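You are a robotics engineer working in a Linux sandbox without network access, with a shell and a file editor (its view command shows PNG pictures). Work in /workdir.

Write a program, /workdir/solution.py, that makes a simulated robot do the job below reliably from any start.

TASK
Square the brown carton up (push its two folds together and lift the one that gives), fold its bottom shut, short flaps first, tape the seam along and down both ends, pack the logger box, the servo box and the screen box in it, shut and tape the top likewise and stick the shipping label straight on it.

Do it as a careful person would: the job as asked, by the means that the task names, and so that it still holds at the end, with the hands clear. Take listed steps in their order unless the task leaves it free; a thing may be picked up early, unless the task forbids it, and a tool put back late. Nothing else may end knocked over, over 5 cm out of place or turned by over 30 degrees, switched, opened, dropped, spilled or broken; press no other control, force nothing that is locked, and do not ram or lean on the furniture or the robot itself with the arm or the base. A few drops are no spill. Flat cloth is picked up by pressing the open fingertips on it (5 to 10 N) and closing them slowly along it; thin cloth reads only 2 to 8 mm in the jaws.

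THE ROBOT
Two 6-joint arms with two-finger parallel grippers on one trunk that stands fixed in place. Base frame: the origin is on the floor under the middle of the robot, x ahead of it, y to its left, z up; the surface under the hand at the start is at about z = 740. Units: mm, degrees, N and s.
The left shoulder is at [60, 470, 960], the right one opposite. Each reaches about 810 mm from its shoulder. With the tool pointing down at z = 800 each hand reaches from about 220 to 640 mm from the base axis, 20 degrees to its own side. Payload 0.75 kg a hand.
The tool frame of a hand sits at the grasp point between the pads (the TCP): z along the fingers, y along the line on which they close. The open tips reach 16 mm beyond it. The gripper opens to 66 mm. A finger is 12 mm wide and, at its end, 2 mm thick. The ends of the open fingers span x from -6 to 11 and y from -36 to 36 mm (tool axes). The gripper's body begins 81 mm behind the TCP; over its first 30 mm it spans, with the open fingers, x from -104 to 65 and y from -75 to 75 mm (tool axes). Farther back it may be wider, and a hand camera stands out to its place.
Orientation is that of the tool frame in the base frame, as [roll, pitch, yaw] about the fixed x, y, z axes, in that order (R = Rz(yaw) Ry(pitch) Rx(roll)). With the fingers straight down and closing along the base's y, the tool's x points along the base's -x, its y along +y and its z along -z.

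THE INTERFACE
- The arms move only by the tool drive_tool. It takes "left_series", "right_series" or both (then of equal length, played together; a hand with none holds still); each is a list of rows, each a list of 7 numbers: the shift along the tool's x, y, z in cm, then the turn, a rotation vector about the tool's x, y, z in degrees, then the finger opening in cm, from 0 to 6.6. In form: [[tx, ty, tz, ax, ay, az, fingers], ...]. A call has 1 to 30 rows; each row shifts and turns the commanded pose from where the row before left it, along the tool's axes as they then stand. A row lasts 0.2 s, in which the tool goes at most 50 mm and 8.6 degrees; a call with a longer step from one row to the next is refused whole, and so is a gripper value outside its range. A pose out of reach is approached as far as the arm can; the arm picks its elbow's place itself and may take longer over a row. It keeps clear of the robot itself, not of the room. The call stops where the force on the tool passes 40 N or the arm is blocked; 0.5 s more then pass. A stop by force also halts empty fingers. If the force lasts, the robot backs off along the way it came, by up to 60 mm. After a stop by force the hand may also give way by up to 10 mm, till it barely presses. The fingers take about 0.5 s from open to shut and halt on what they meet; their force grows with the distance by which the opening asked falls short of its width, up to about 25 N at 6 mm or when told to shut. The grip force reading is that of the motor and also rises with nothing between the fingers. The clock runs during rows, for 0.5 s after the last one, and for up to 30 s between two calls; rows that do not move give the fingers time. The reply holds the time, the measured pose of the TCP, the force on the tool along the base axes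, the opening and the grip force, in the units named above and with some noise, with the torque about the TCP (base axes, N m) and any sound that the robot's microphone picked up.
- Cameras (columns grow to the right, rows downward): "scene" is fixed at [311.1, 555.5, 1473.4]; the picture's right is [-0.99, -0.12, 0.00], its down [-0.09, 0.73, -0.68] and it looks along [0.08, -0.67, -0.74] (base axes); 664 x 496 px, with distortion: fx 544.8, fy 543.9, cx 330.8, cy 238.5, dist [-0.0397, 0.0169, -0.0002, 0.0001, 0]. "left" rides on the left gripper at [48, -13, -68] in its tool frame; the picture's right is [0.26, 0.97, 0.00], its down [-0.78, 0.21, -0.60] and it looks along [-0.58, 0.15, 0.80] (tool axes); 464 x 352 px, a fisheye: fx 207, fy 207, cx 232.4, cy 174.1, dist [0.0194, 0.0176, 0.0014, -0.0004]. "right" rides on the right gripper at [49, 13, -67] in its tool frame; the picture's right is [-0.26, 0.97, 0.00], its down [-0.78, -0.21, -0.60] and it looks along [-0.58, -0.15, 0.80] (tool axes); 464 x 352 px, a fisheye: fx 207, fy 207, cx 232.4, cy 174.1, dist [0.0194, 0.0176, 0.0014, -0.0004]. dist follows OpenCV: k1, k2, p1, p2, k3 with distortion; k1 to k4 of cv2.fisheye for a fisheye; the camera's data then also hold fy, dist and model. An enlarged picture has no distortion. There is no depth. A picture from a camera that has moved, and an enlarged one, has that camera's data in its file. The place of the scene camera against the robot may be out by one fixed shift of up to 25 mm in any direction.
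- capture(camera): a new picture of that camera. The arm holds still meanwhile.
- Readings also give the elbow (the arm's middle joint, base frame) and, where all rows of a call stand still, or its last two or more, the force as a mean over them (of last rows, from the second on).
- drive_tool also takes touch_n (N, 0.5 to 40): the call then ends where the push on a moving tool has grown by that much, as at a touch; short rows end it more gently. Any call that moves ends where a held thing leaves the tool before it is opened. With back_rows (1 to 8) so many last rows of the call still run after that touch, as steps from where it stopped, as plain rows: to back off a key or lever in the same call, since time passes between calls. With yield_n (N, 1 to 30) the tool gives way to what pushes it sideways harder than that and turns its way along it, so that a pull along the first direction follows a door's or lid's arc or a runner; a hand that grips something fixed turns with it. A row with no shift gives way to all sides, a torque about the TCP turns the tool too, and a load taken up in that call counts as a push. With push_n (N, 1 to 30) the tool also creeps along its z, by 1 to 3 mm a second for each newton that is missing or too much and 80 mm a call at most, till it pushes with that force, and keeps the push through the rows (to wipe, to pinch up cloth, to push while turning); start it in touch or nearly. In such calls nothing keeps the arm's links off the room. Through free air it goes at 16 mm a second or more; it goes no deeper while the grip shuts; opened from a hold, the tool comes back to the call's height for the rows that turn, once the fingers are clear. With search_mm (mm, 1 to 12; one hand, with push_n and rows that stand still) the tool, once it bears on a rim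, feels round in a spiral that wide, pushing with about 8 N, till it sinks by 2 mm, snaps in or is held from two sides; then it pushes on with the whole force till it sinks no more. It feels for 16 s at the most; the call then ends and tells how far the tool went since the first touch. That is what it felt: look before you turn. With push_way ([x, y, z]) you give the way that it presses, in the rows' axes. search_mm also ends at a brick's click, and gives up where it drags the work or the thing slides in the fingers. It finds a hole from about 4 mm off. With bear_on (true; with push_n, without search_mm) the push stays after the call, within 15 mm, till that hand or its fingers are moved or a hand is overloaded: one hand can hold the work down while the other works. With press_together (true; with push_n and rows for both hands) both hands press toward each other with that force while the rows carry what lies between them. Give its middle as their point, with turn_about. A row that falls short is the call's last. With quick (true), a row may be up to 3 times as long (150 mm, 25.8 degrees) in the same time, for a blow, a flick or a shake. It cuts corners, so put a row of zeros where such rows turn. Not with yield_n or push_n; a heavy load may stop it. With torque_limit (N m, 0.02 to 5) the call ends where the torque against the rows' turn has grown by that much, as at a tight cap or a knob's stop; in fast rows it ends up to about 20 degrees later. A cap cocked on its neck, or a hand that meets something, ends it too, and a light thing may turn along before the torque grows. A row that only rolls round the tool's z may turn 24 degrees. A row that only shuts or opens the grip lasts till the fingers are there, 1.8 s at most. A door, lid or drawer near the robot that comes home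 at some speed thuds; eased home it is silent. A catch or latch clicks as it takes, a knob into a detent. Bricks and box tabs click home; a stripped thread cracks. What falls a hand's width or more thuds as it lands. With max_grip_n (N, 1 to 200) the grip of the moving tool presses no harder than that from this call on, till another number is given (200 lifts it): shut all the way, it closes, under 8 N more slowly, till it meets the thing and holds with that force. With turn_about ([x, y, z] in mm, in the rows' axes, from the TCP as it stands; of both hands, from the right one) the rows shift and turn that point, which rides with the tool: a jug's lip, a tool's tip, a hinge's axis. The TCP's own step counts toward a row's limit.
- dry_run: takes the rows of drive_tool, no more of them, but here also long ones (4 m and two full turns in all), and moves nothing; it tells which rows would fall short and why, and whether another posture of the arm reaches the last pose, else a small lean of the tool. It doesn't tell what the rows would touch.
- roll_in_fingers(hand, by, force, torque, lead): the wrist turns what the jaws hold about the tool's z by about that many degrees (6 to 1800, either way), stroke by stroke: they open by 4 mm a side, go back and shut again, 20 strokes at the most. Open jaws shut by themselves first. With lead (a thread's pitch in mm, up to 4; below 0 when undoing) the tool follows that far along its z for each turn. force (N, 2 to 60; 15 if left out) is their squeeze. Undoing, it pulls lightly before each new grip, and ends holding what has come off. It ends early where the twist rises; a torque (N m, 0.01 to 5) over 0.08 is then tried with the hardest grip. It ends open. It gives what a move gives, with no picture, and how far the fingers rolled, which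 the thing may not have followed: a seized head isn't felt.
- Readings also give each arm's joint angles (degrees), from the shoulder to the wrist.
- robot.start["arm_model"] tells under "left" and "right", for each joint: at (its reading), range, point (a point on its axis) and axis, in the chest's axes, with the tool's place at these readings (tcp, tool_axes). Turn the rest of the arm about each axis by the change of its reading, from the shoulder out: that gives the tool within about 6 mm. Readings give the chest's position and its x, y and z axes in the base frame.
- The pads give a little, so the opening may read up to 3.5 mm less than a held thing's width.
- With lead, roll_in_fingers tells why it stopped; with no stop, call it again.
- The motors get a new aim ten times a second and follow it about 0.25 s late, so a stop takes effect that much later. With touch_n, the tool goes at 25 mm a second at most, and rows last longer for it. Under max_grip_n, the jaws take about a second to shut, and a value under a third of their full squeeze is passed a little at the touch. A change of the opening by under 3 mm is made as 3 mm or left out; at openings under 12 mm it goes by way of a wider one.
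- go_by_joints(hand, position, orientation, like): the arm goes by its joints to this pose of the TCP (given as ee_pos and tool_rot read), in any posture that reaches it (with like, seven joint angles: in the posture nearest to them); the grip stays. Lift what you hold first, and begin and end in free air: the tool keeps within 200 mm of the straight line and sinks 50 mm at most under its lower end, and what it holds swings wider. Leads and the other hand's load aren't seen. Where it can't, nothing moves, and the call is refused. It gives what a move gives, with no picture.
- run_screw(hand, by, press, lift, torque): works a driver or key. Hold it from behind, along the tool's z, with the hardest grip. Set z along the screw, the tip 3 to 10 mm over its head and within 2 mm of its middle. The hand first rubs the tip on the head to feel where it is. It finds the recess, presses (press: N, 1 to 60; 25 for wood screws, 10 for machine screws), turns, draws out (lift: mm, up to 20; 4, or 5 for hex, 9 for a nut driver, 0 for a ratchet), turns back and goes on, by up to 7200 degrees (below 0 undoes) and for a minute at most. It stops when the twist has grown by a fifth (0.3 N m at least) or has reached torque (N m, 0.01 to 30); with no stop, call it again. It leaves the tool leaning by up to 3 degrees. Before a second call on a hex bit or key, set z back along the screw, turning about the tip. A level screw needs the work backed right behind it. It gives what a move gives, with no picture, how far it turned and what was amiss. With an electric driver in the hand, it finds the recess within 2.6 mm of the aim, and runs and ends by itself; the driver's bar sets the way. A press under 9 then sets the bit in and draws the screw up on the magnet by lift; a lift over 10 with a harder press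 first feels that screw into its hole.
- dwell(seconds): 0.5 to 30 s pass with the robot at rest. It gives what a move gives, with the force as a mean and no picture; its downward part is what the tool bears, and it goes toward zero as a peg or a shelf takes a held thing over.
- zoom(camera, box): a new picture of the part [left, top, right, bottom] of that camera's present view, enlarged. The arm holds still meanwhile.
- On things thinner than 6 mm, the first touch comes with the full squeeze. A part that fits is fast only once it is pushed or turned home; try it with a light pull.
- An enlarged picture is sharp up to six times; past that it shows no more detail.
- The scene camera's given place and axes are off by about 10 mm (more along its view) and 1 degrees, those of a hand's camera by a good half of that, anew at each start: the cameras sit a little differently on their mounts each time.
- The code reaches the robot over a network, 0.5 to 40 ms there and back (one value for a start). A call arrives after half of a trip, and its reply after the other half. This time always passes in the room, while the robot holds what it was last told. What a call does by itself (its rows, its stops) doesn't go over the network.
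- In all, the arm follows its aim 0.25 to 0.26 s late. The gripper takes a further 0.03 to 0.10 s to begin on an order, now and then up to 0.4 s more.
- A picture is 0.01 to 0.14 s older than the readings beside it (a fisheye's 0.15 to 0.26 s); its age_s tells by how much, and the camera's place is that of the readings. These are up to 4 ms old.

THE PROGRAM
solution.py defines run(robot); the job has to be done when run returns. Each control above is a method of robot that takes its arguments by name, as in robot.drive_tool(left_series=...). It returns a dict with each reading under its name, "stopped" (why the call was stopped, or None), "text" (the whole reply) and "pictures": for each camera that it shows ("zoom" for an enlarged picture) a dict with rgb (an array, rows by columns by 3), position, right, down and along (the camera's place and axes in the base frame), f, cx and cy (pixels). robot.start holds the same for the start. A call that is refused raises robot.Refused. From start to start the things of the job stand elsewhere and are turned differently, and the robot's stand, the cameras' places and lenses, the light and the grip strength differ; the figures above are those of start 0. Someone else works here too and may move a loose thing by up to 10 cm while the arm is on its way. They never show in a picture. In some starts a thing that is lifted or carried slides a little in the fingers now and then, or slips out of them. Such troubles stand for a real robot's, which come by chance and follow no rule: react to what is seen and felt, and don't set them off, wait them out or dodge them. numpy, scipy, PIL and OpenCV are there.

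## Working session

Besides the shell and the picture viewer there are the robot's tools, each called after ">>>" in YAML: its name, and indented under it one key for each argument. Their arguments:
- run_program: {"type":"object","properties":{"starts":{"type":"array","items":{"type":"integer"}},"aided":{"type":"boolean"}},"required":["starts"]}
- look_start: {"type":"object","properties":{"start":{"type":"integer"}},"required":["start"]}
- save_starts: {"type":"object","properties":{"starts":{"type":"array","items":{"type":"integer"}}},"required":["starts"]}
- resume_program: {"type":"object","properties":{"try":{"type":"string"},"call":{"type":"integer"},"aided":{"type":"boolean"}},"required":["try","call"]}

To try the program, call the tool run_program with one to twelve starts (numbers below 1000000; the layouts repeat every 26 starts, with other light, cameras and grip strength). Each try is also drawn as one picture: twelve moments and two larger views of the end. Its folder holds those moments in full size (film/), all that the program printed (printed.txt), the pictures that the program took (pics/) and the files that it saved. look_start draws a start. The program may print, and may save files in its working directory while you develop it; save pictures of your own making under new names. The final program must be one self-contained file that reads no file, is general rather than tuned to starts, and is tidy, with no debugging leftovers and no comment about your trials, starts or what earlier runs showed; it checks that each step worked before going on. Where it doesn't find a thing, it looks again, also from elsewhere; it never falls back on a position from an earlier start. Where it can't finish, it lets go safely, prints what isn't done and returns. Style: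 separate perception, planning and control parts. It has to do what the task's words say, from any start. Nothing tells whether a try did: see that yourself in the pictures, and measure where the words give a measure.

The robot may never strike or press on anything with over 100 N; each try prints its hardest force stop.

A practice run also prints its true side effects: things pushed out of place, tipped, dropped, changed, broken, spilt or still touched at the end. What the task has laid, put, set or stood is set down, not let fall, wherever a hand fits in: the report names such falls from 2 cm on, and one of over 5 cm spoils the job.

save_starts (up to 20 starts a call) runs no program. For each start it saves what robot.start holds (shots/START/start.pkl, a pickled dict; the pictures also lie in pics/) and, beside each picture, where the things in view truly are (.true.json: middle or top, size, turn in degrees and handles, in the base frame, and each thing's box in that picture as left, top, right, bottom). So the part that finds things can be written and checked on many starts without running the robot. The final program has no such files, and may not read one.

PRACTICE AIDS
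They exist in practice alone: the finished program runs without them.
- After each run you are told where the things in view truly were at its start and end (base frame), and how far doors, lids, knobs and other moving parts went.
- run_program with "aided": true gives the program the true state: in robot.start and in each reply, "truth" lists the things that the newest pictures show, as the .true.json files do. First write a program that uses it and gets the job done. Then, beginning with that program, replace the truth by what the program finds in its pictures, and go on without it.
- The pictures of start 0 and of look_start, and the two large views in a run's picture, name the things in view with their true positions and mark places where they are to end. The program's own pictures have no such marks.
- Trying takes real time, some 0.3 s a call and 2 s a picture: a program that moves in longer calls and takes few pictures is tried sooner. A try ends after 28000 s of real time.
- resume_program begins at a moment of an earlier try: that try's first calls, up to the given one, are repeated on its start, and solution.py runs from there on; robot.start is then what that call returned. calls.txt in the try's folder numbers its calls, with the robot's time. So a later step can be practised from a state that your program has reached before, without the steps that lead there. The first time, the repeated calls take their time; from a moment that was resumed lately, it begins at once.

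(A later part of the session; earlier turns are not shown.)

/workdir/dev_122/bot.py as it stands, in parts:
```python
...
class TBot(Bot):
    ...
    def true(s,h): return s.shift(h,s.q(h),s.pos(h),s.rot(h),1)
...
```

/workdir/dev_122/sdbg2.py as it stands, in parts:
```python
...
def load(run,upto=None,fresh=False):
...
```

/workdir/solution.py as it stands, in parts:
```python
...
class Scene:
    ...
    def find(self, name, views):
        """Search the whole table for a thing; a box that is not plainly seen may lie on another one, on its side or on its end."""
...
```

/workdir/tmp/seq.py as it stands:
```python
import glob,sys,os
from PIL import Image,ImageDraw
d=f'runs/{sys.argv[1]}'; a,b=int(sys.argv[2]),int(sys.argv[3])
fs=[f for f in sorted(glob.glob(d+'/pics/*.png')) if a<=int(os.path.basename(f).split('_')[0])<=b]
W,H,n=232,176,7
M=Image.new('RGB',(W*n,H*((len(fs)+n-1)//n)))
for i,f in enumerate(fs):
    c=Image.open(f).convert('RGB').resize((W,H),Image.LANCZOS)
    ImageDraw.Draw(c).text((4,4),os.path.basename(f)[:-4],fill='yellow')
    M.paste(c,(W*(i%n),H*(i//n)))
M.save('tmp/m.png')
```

View /workdir/runs/136_start3017/film.png

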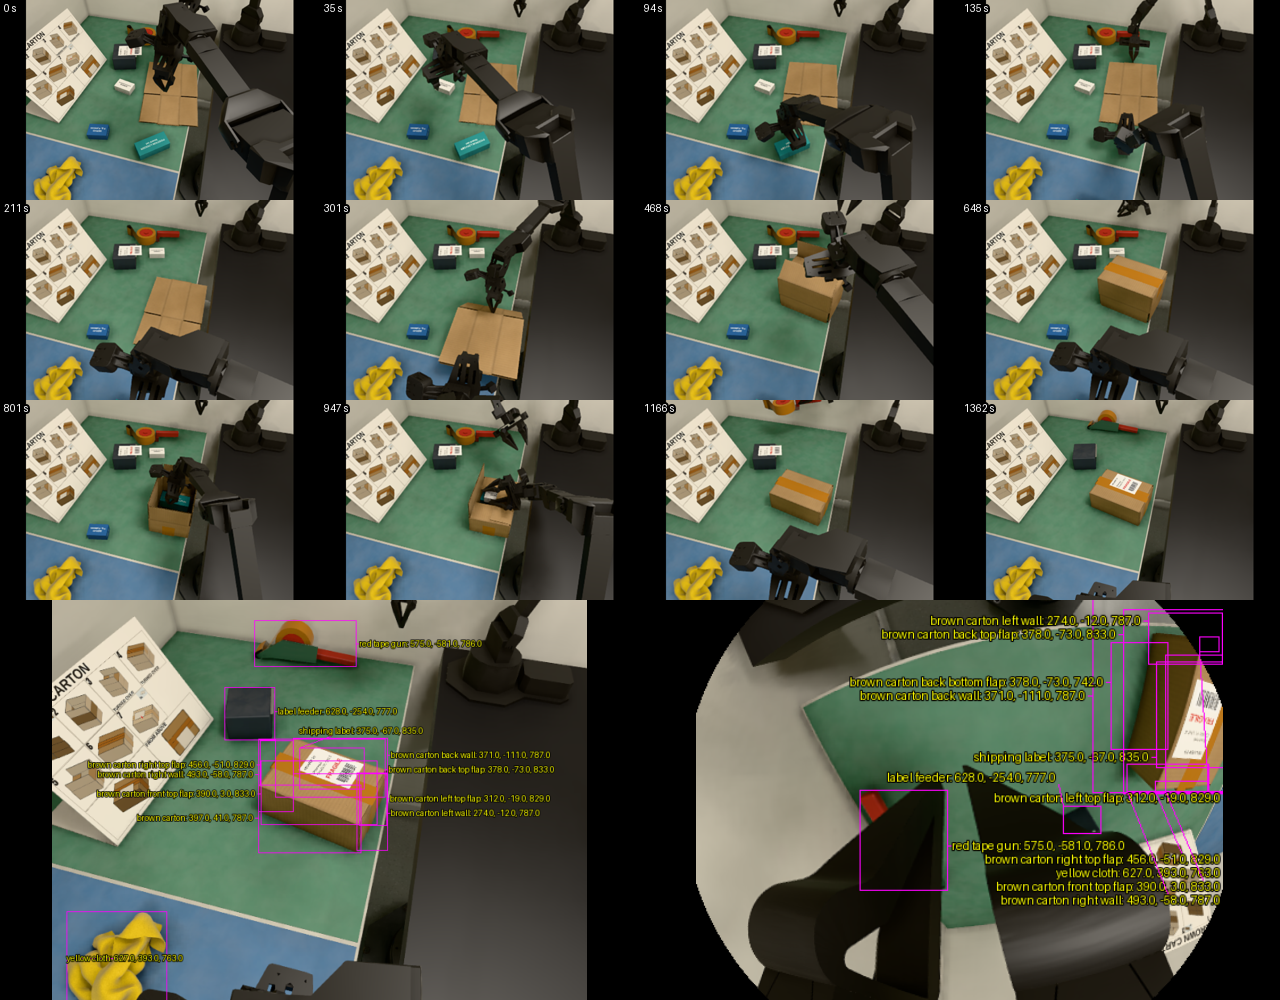

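View /workdir/tmp/d.png

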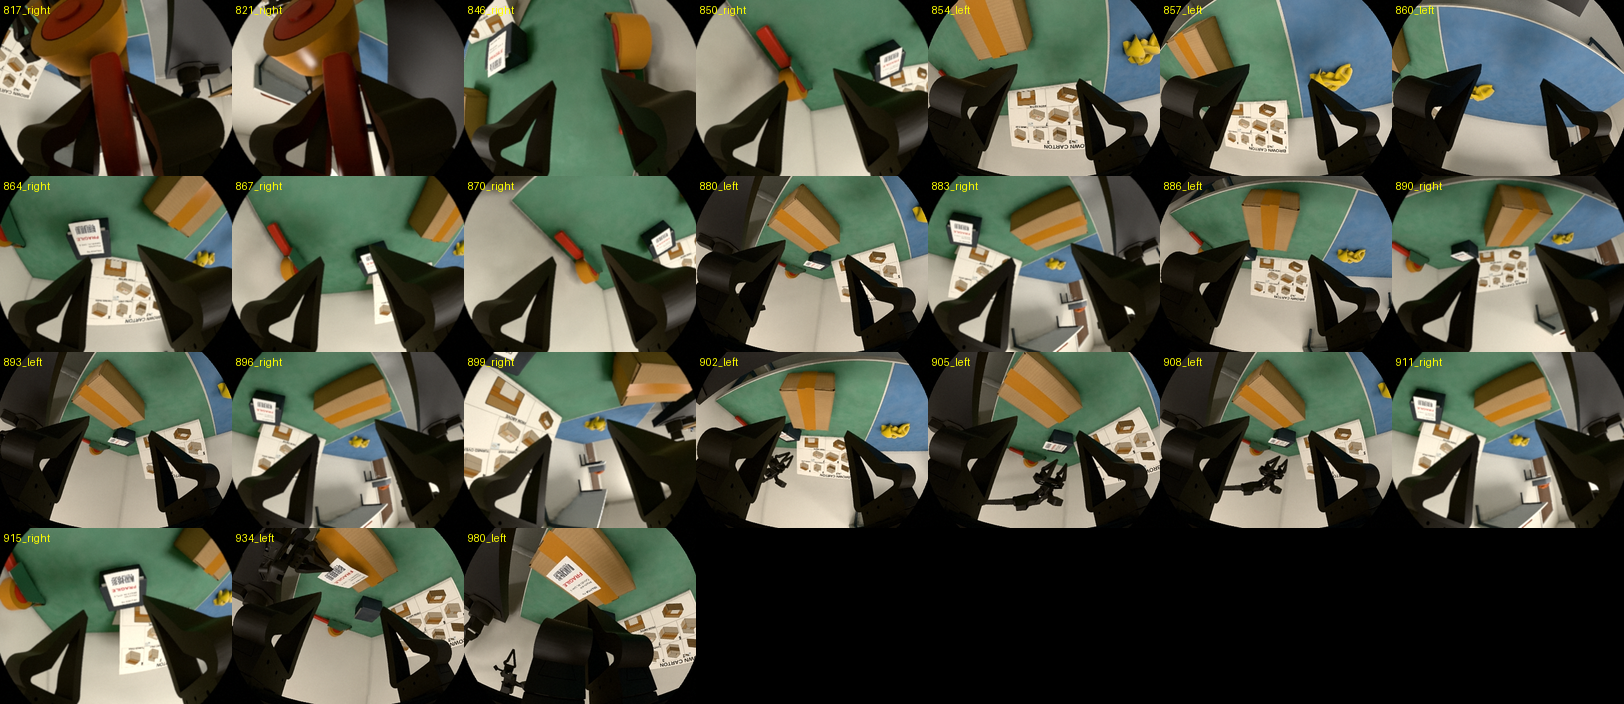

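View /workdir/tmp/a.png

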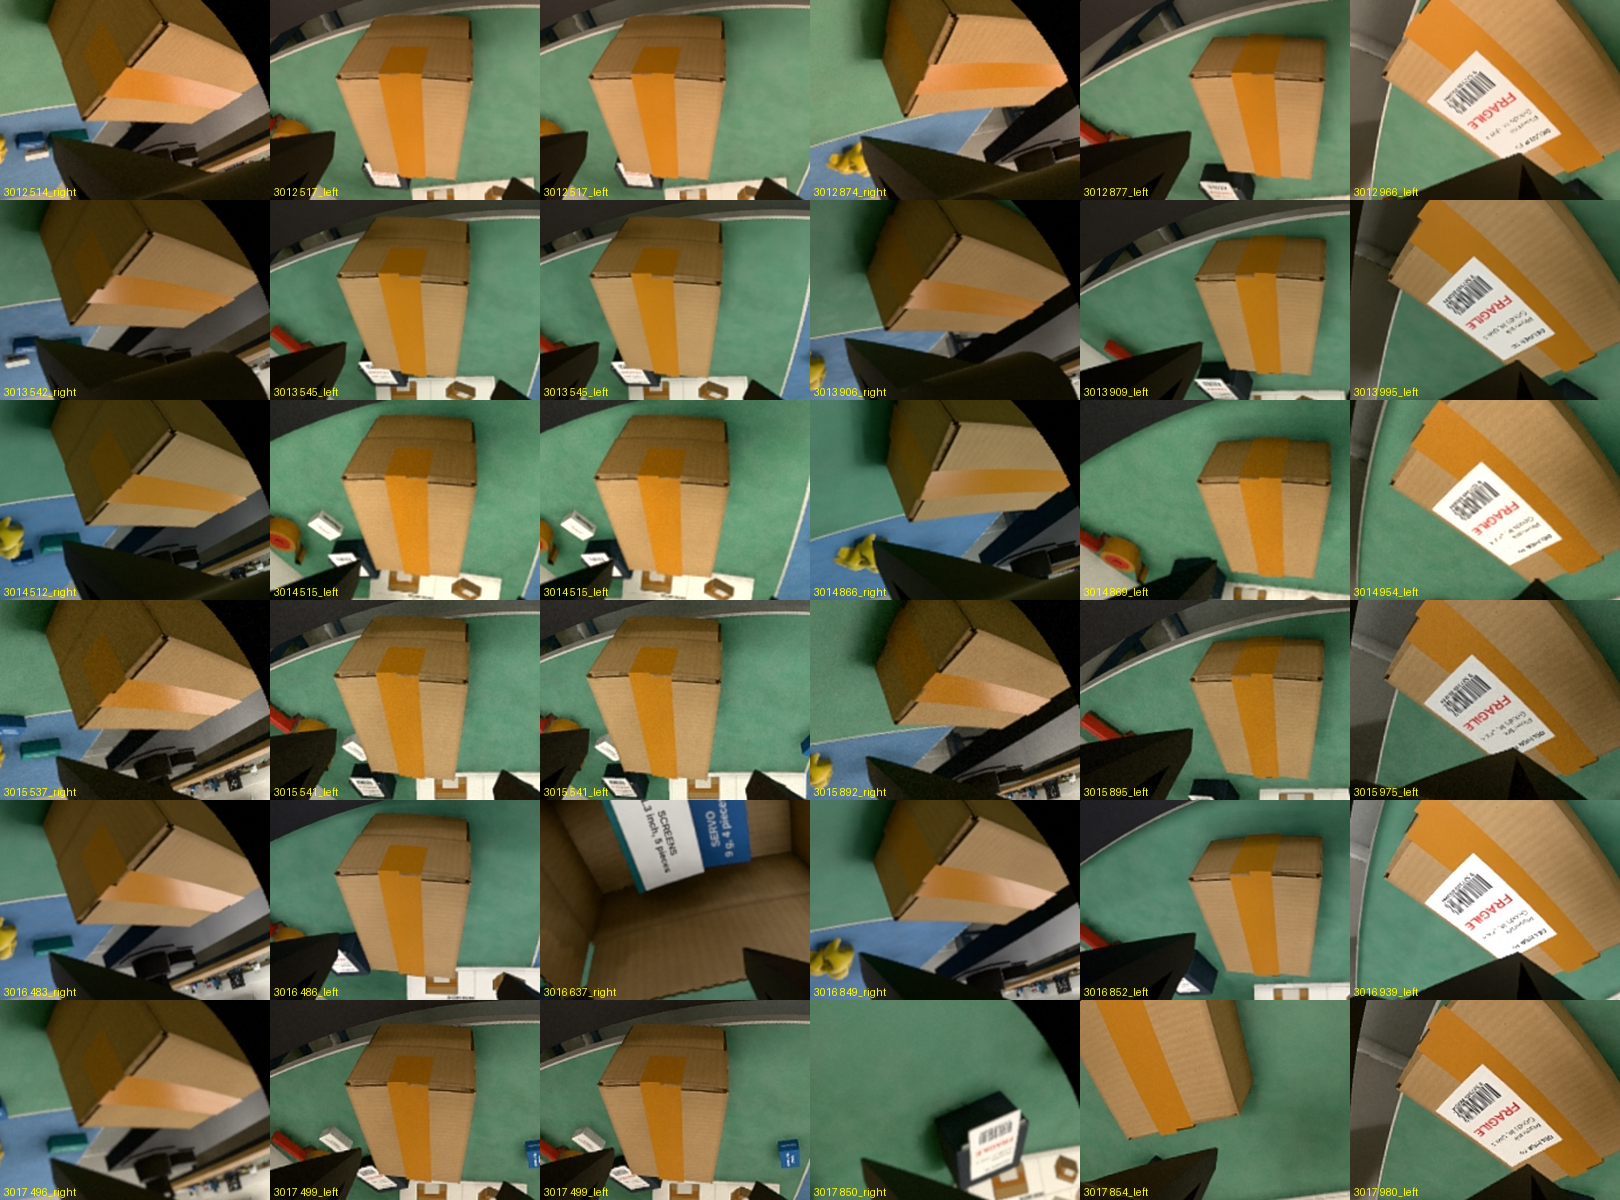

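View /workdir/tmp/b.png

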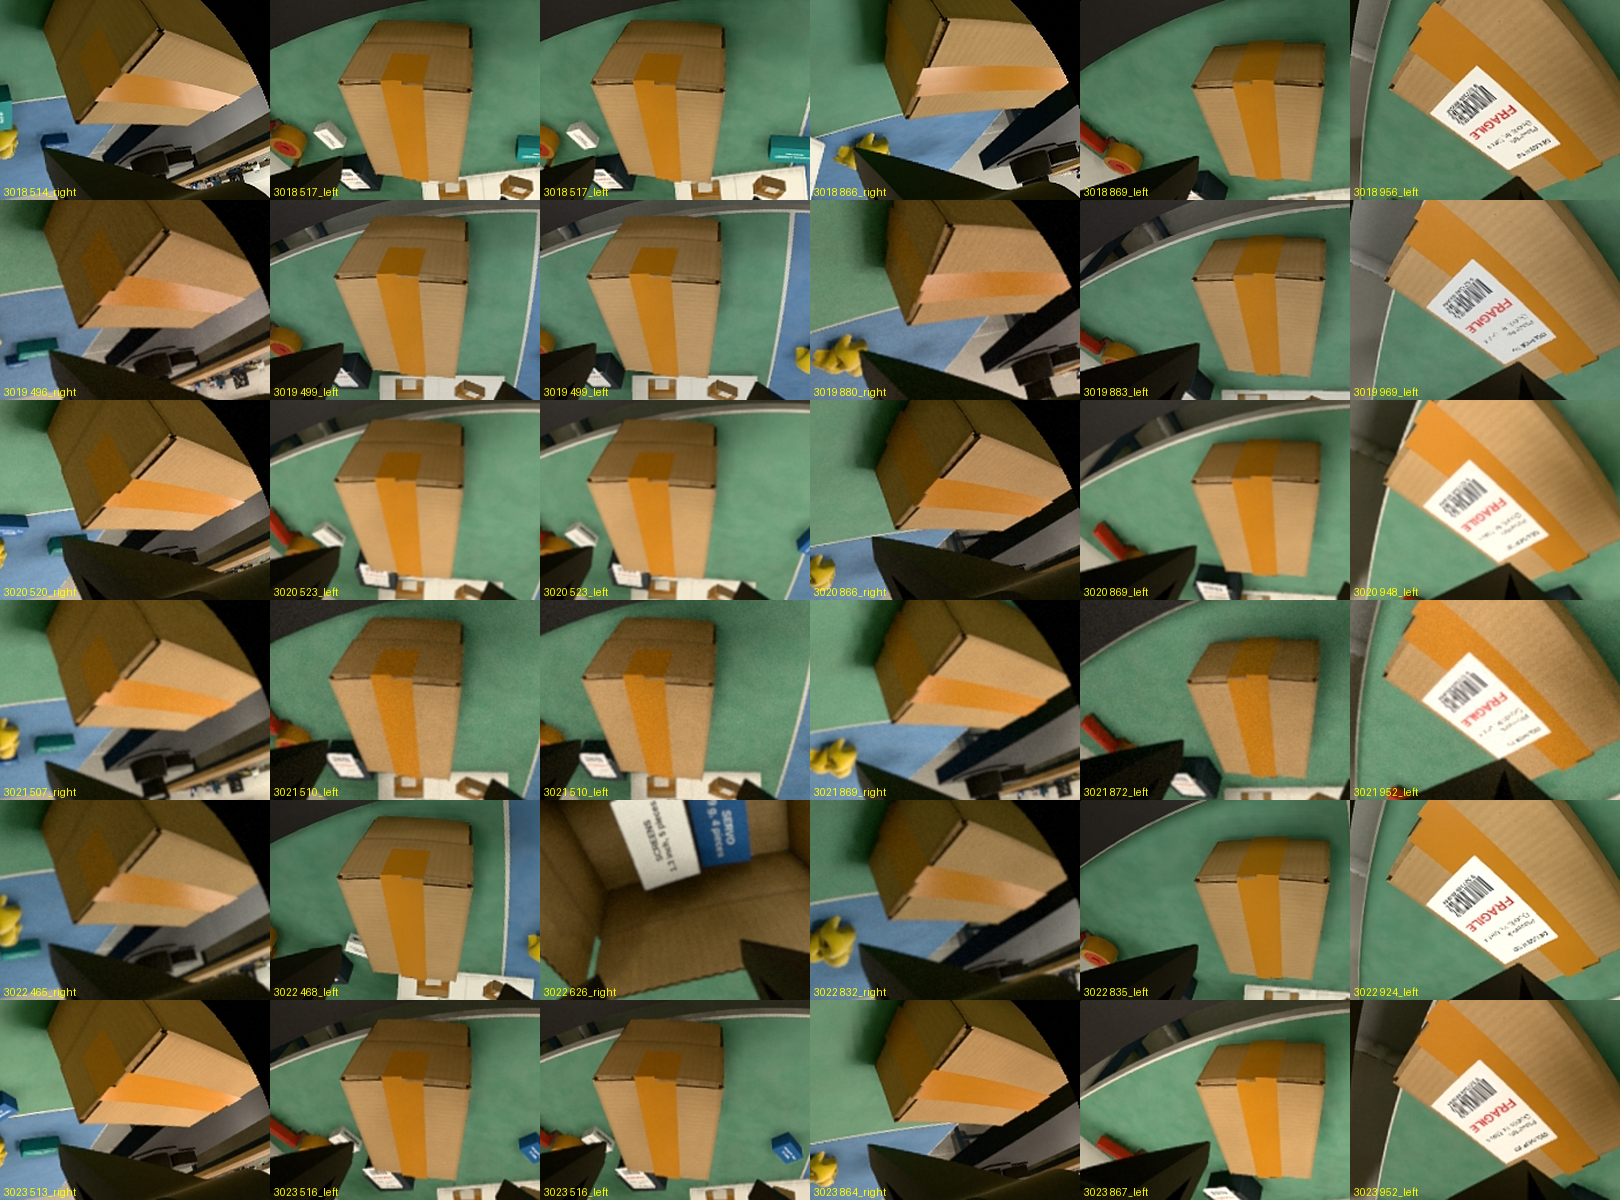

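View /workdir/tmp/c.png

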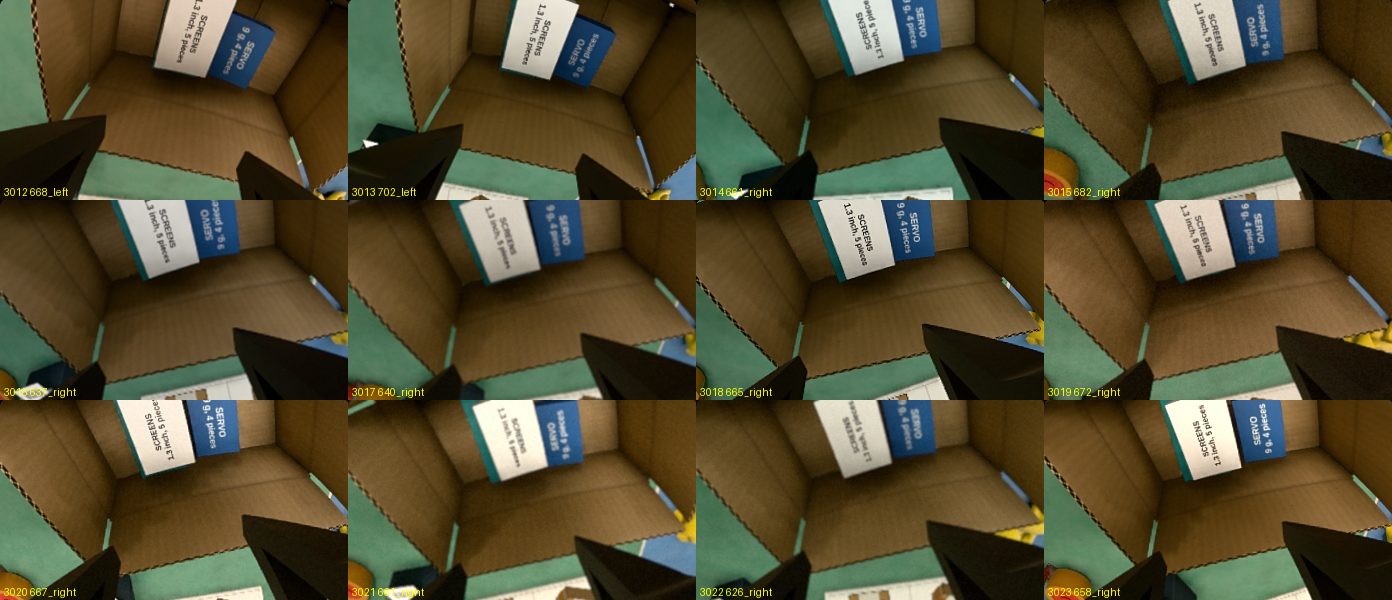

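```bash
cd /workdir && python tmp/seq.py 136_start3022 560 630; python - <<'E'
import json,glob
for f in sorted(glob.glob('shots/*/pics/*.true.json')):
    n=int(''.join(c for c in f.split('/')[1] if c.isdigit()))
    if n%26==3017%26:
        s=json.dumps(json.load(open(f))); i=s.find('tape gun')
        if i>0: print(f,s[i:i+110])
# carton turn, label turn, back wall angle as reported at the end of each try
R=[(-14,-104,90.1),(-13,-103,89.1),(-13,-103,89.9),(-13,-104,90.9),(-13,-104,90.4),(-13,-104,91.2),(-13,-103,92.2),(-14,-105,92.6),(-13,-103,90.7),(-13,-104,92.6),(-12,-103,92),(-11,-101,92.6),
(-13,-103,89),(-13,-104,92.6),(-12,-103,91.3),(-13,-104,92.2),(-13,-104,92.6),(-12,-102,91.9),(-13,-103,92.6),(-13,-103,92.1),(-13,-103,92.2),(-14,-104,92.6),(-14,-104,92.6),(-14,-104,92.5)]
print('label off',max(abs(l+90-c) for c,l,_ in R),'out of square',max(abs(w-90) for *_,w in R))
E
cmp solution.py runs/136_start3023/solution.py && echo same file
```

```text
shots/1/pics/000_left.true.json tape gun", "centre": [548.0, -480.0, 769.0], "size": [307.0, 125.0, 58.0], "yaw": 13.0, "tilt": 0, "foot_top_z
shots/1/pics/000_right.true.json tape gun", "centre": [548.0, -480.0, 769.0], "size": [307.0, 125.0, 58.0], "yaw": 13.0, "tilt": 0, "foot_top_z
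shots/1/pics/000_scene.true.json tape gun", "centre": [548.0, -480.0, 769.0], "size": [307.0, 125.0, 58.0], "yaw": 13.0, "tilt": 0, "foot_top_z
label off 1 out of square 2.5999999999999943
same file
```

View /workdir/tmp/m.png

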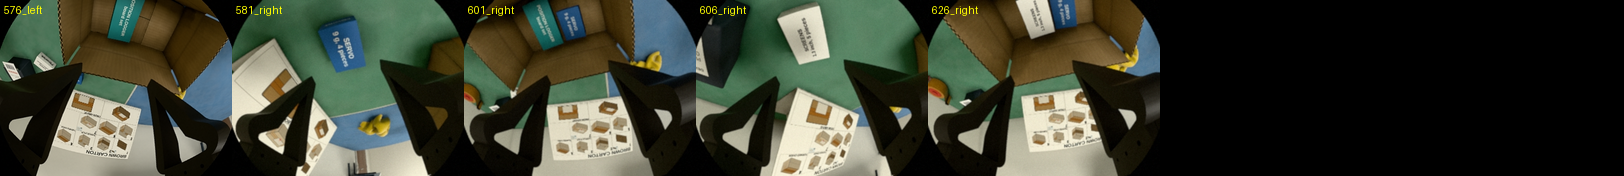

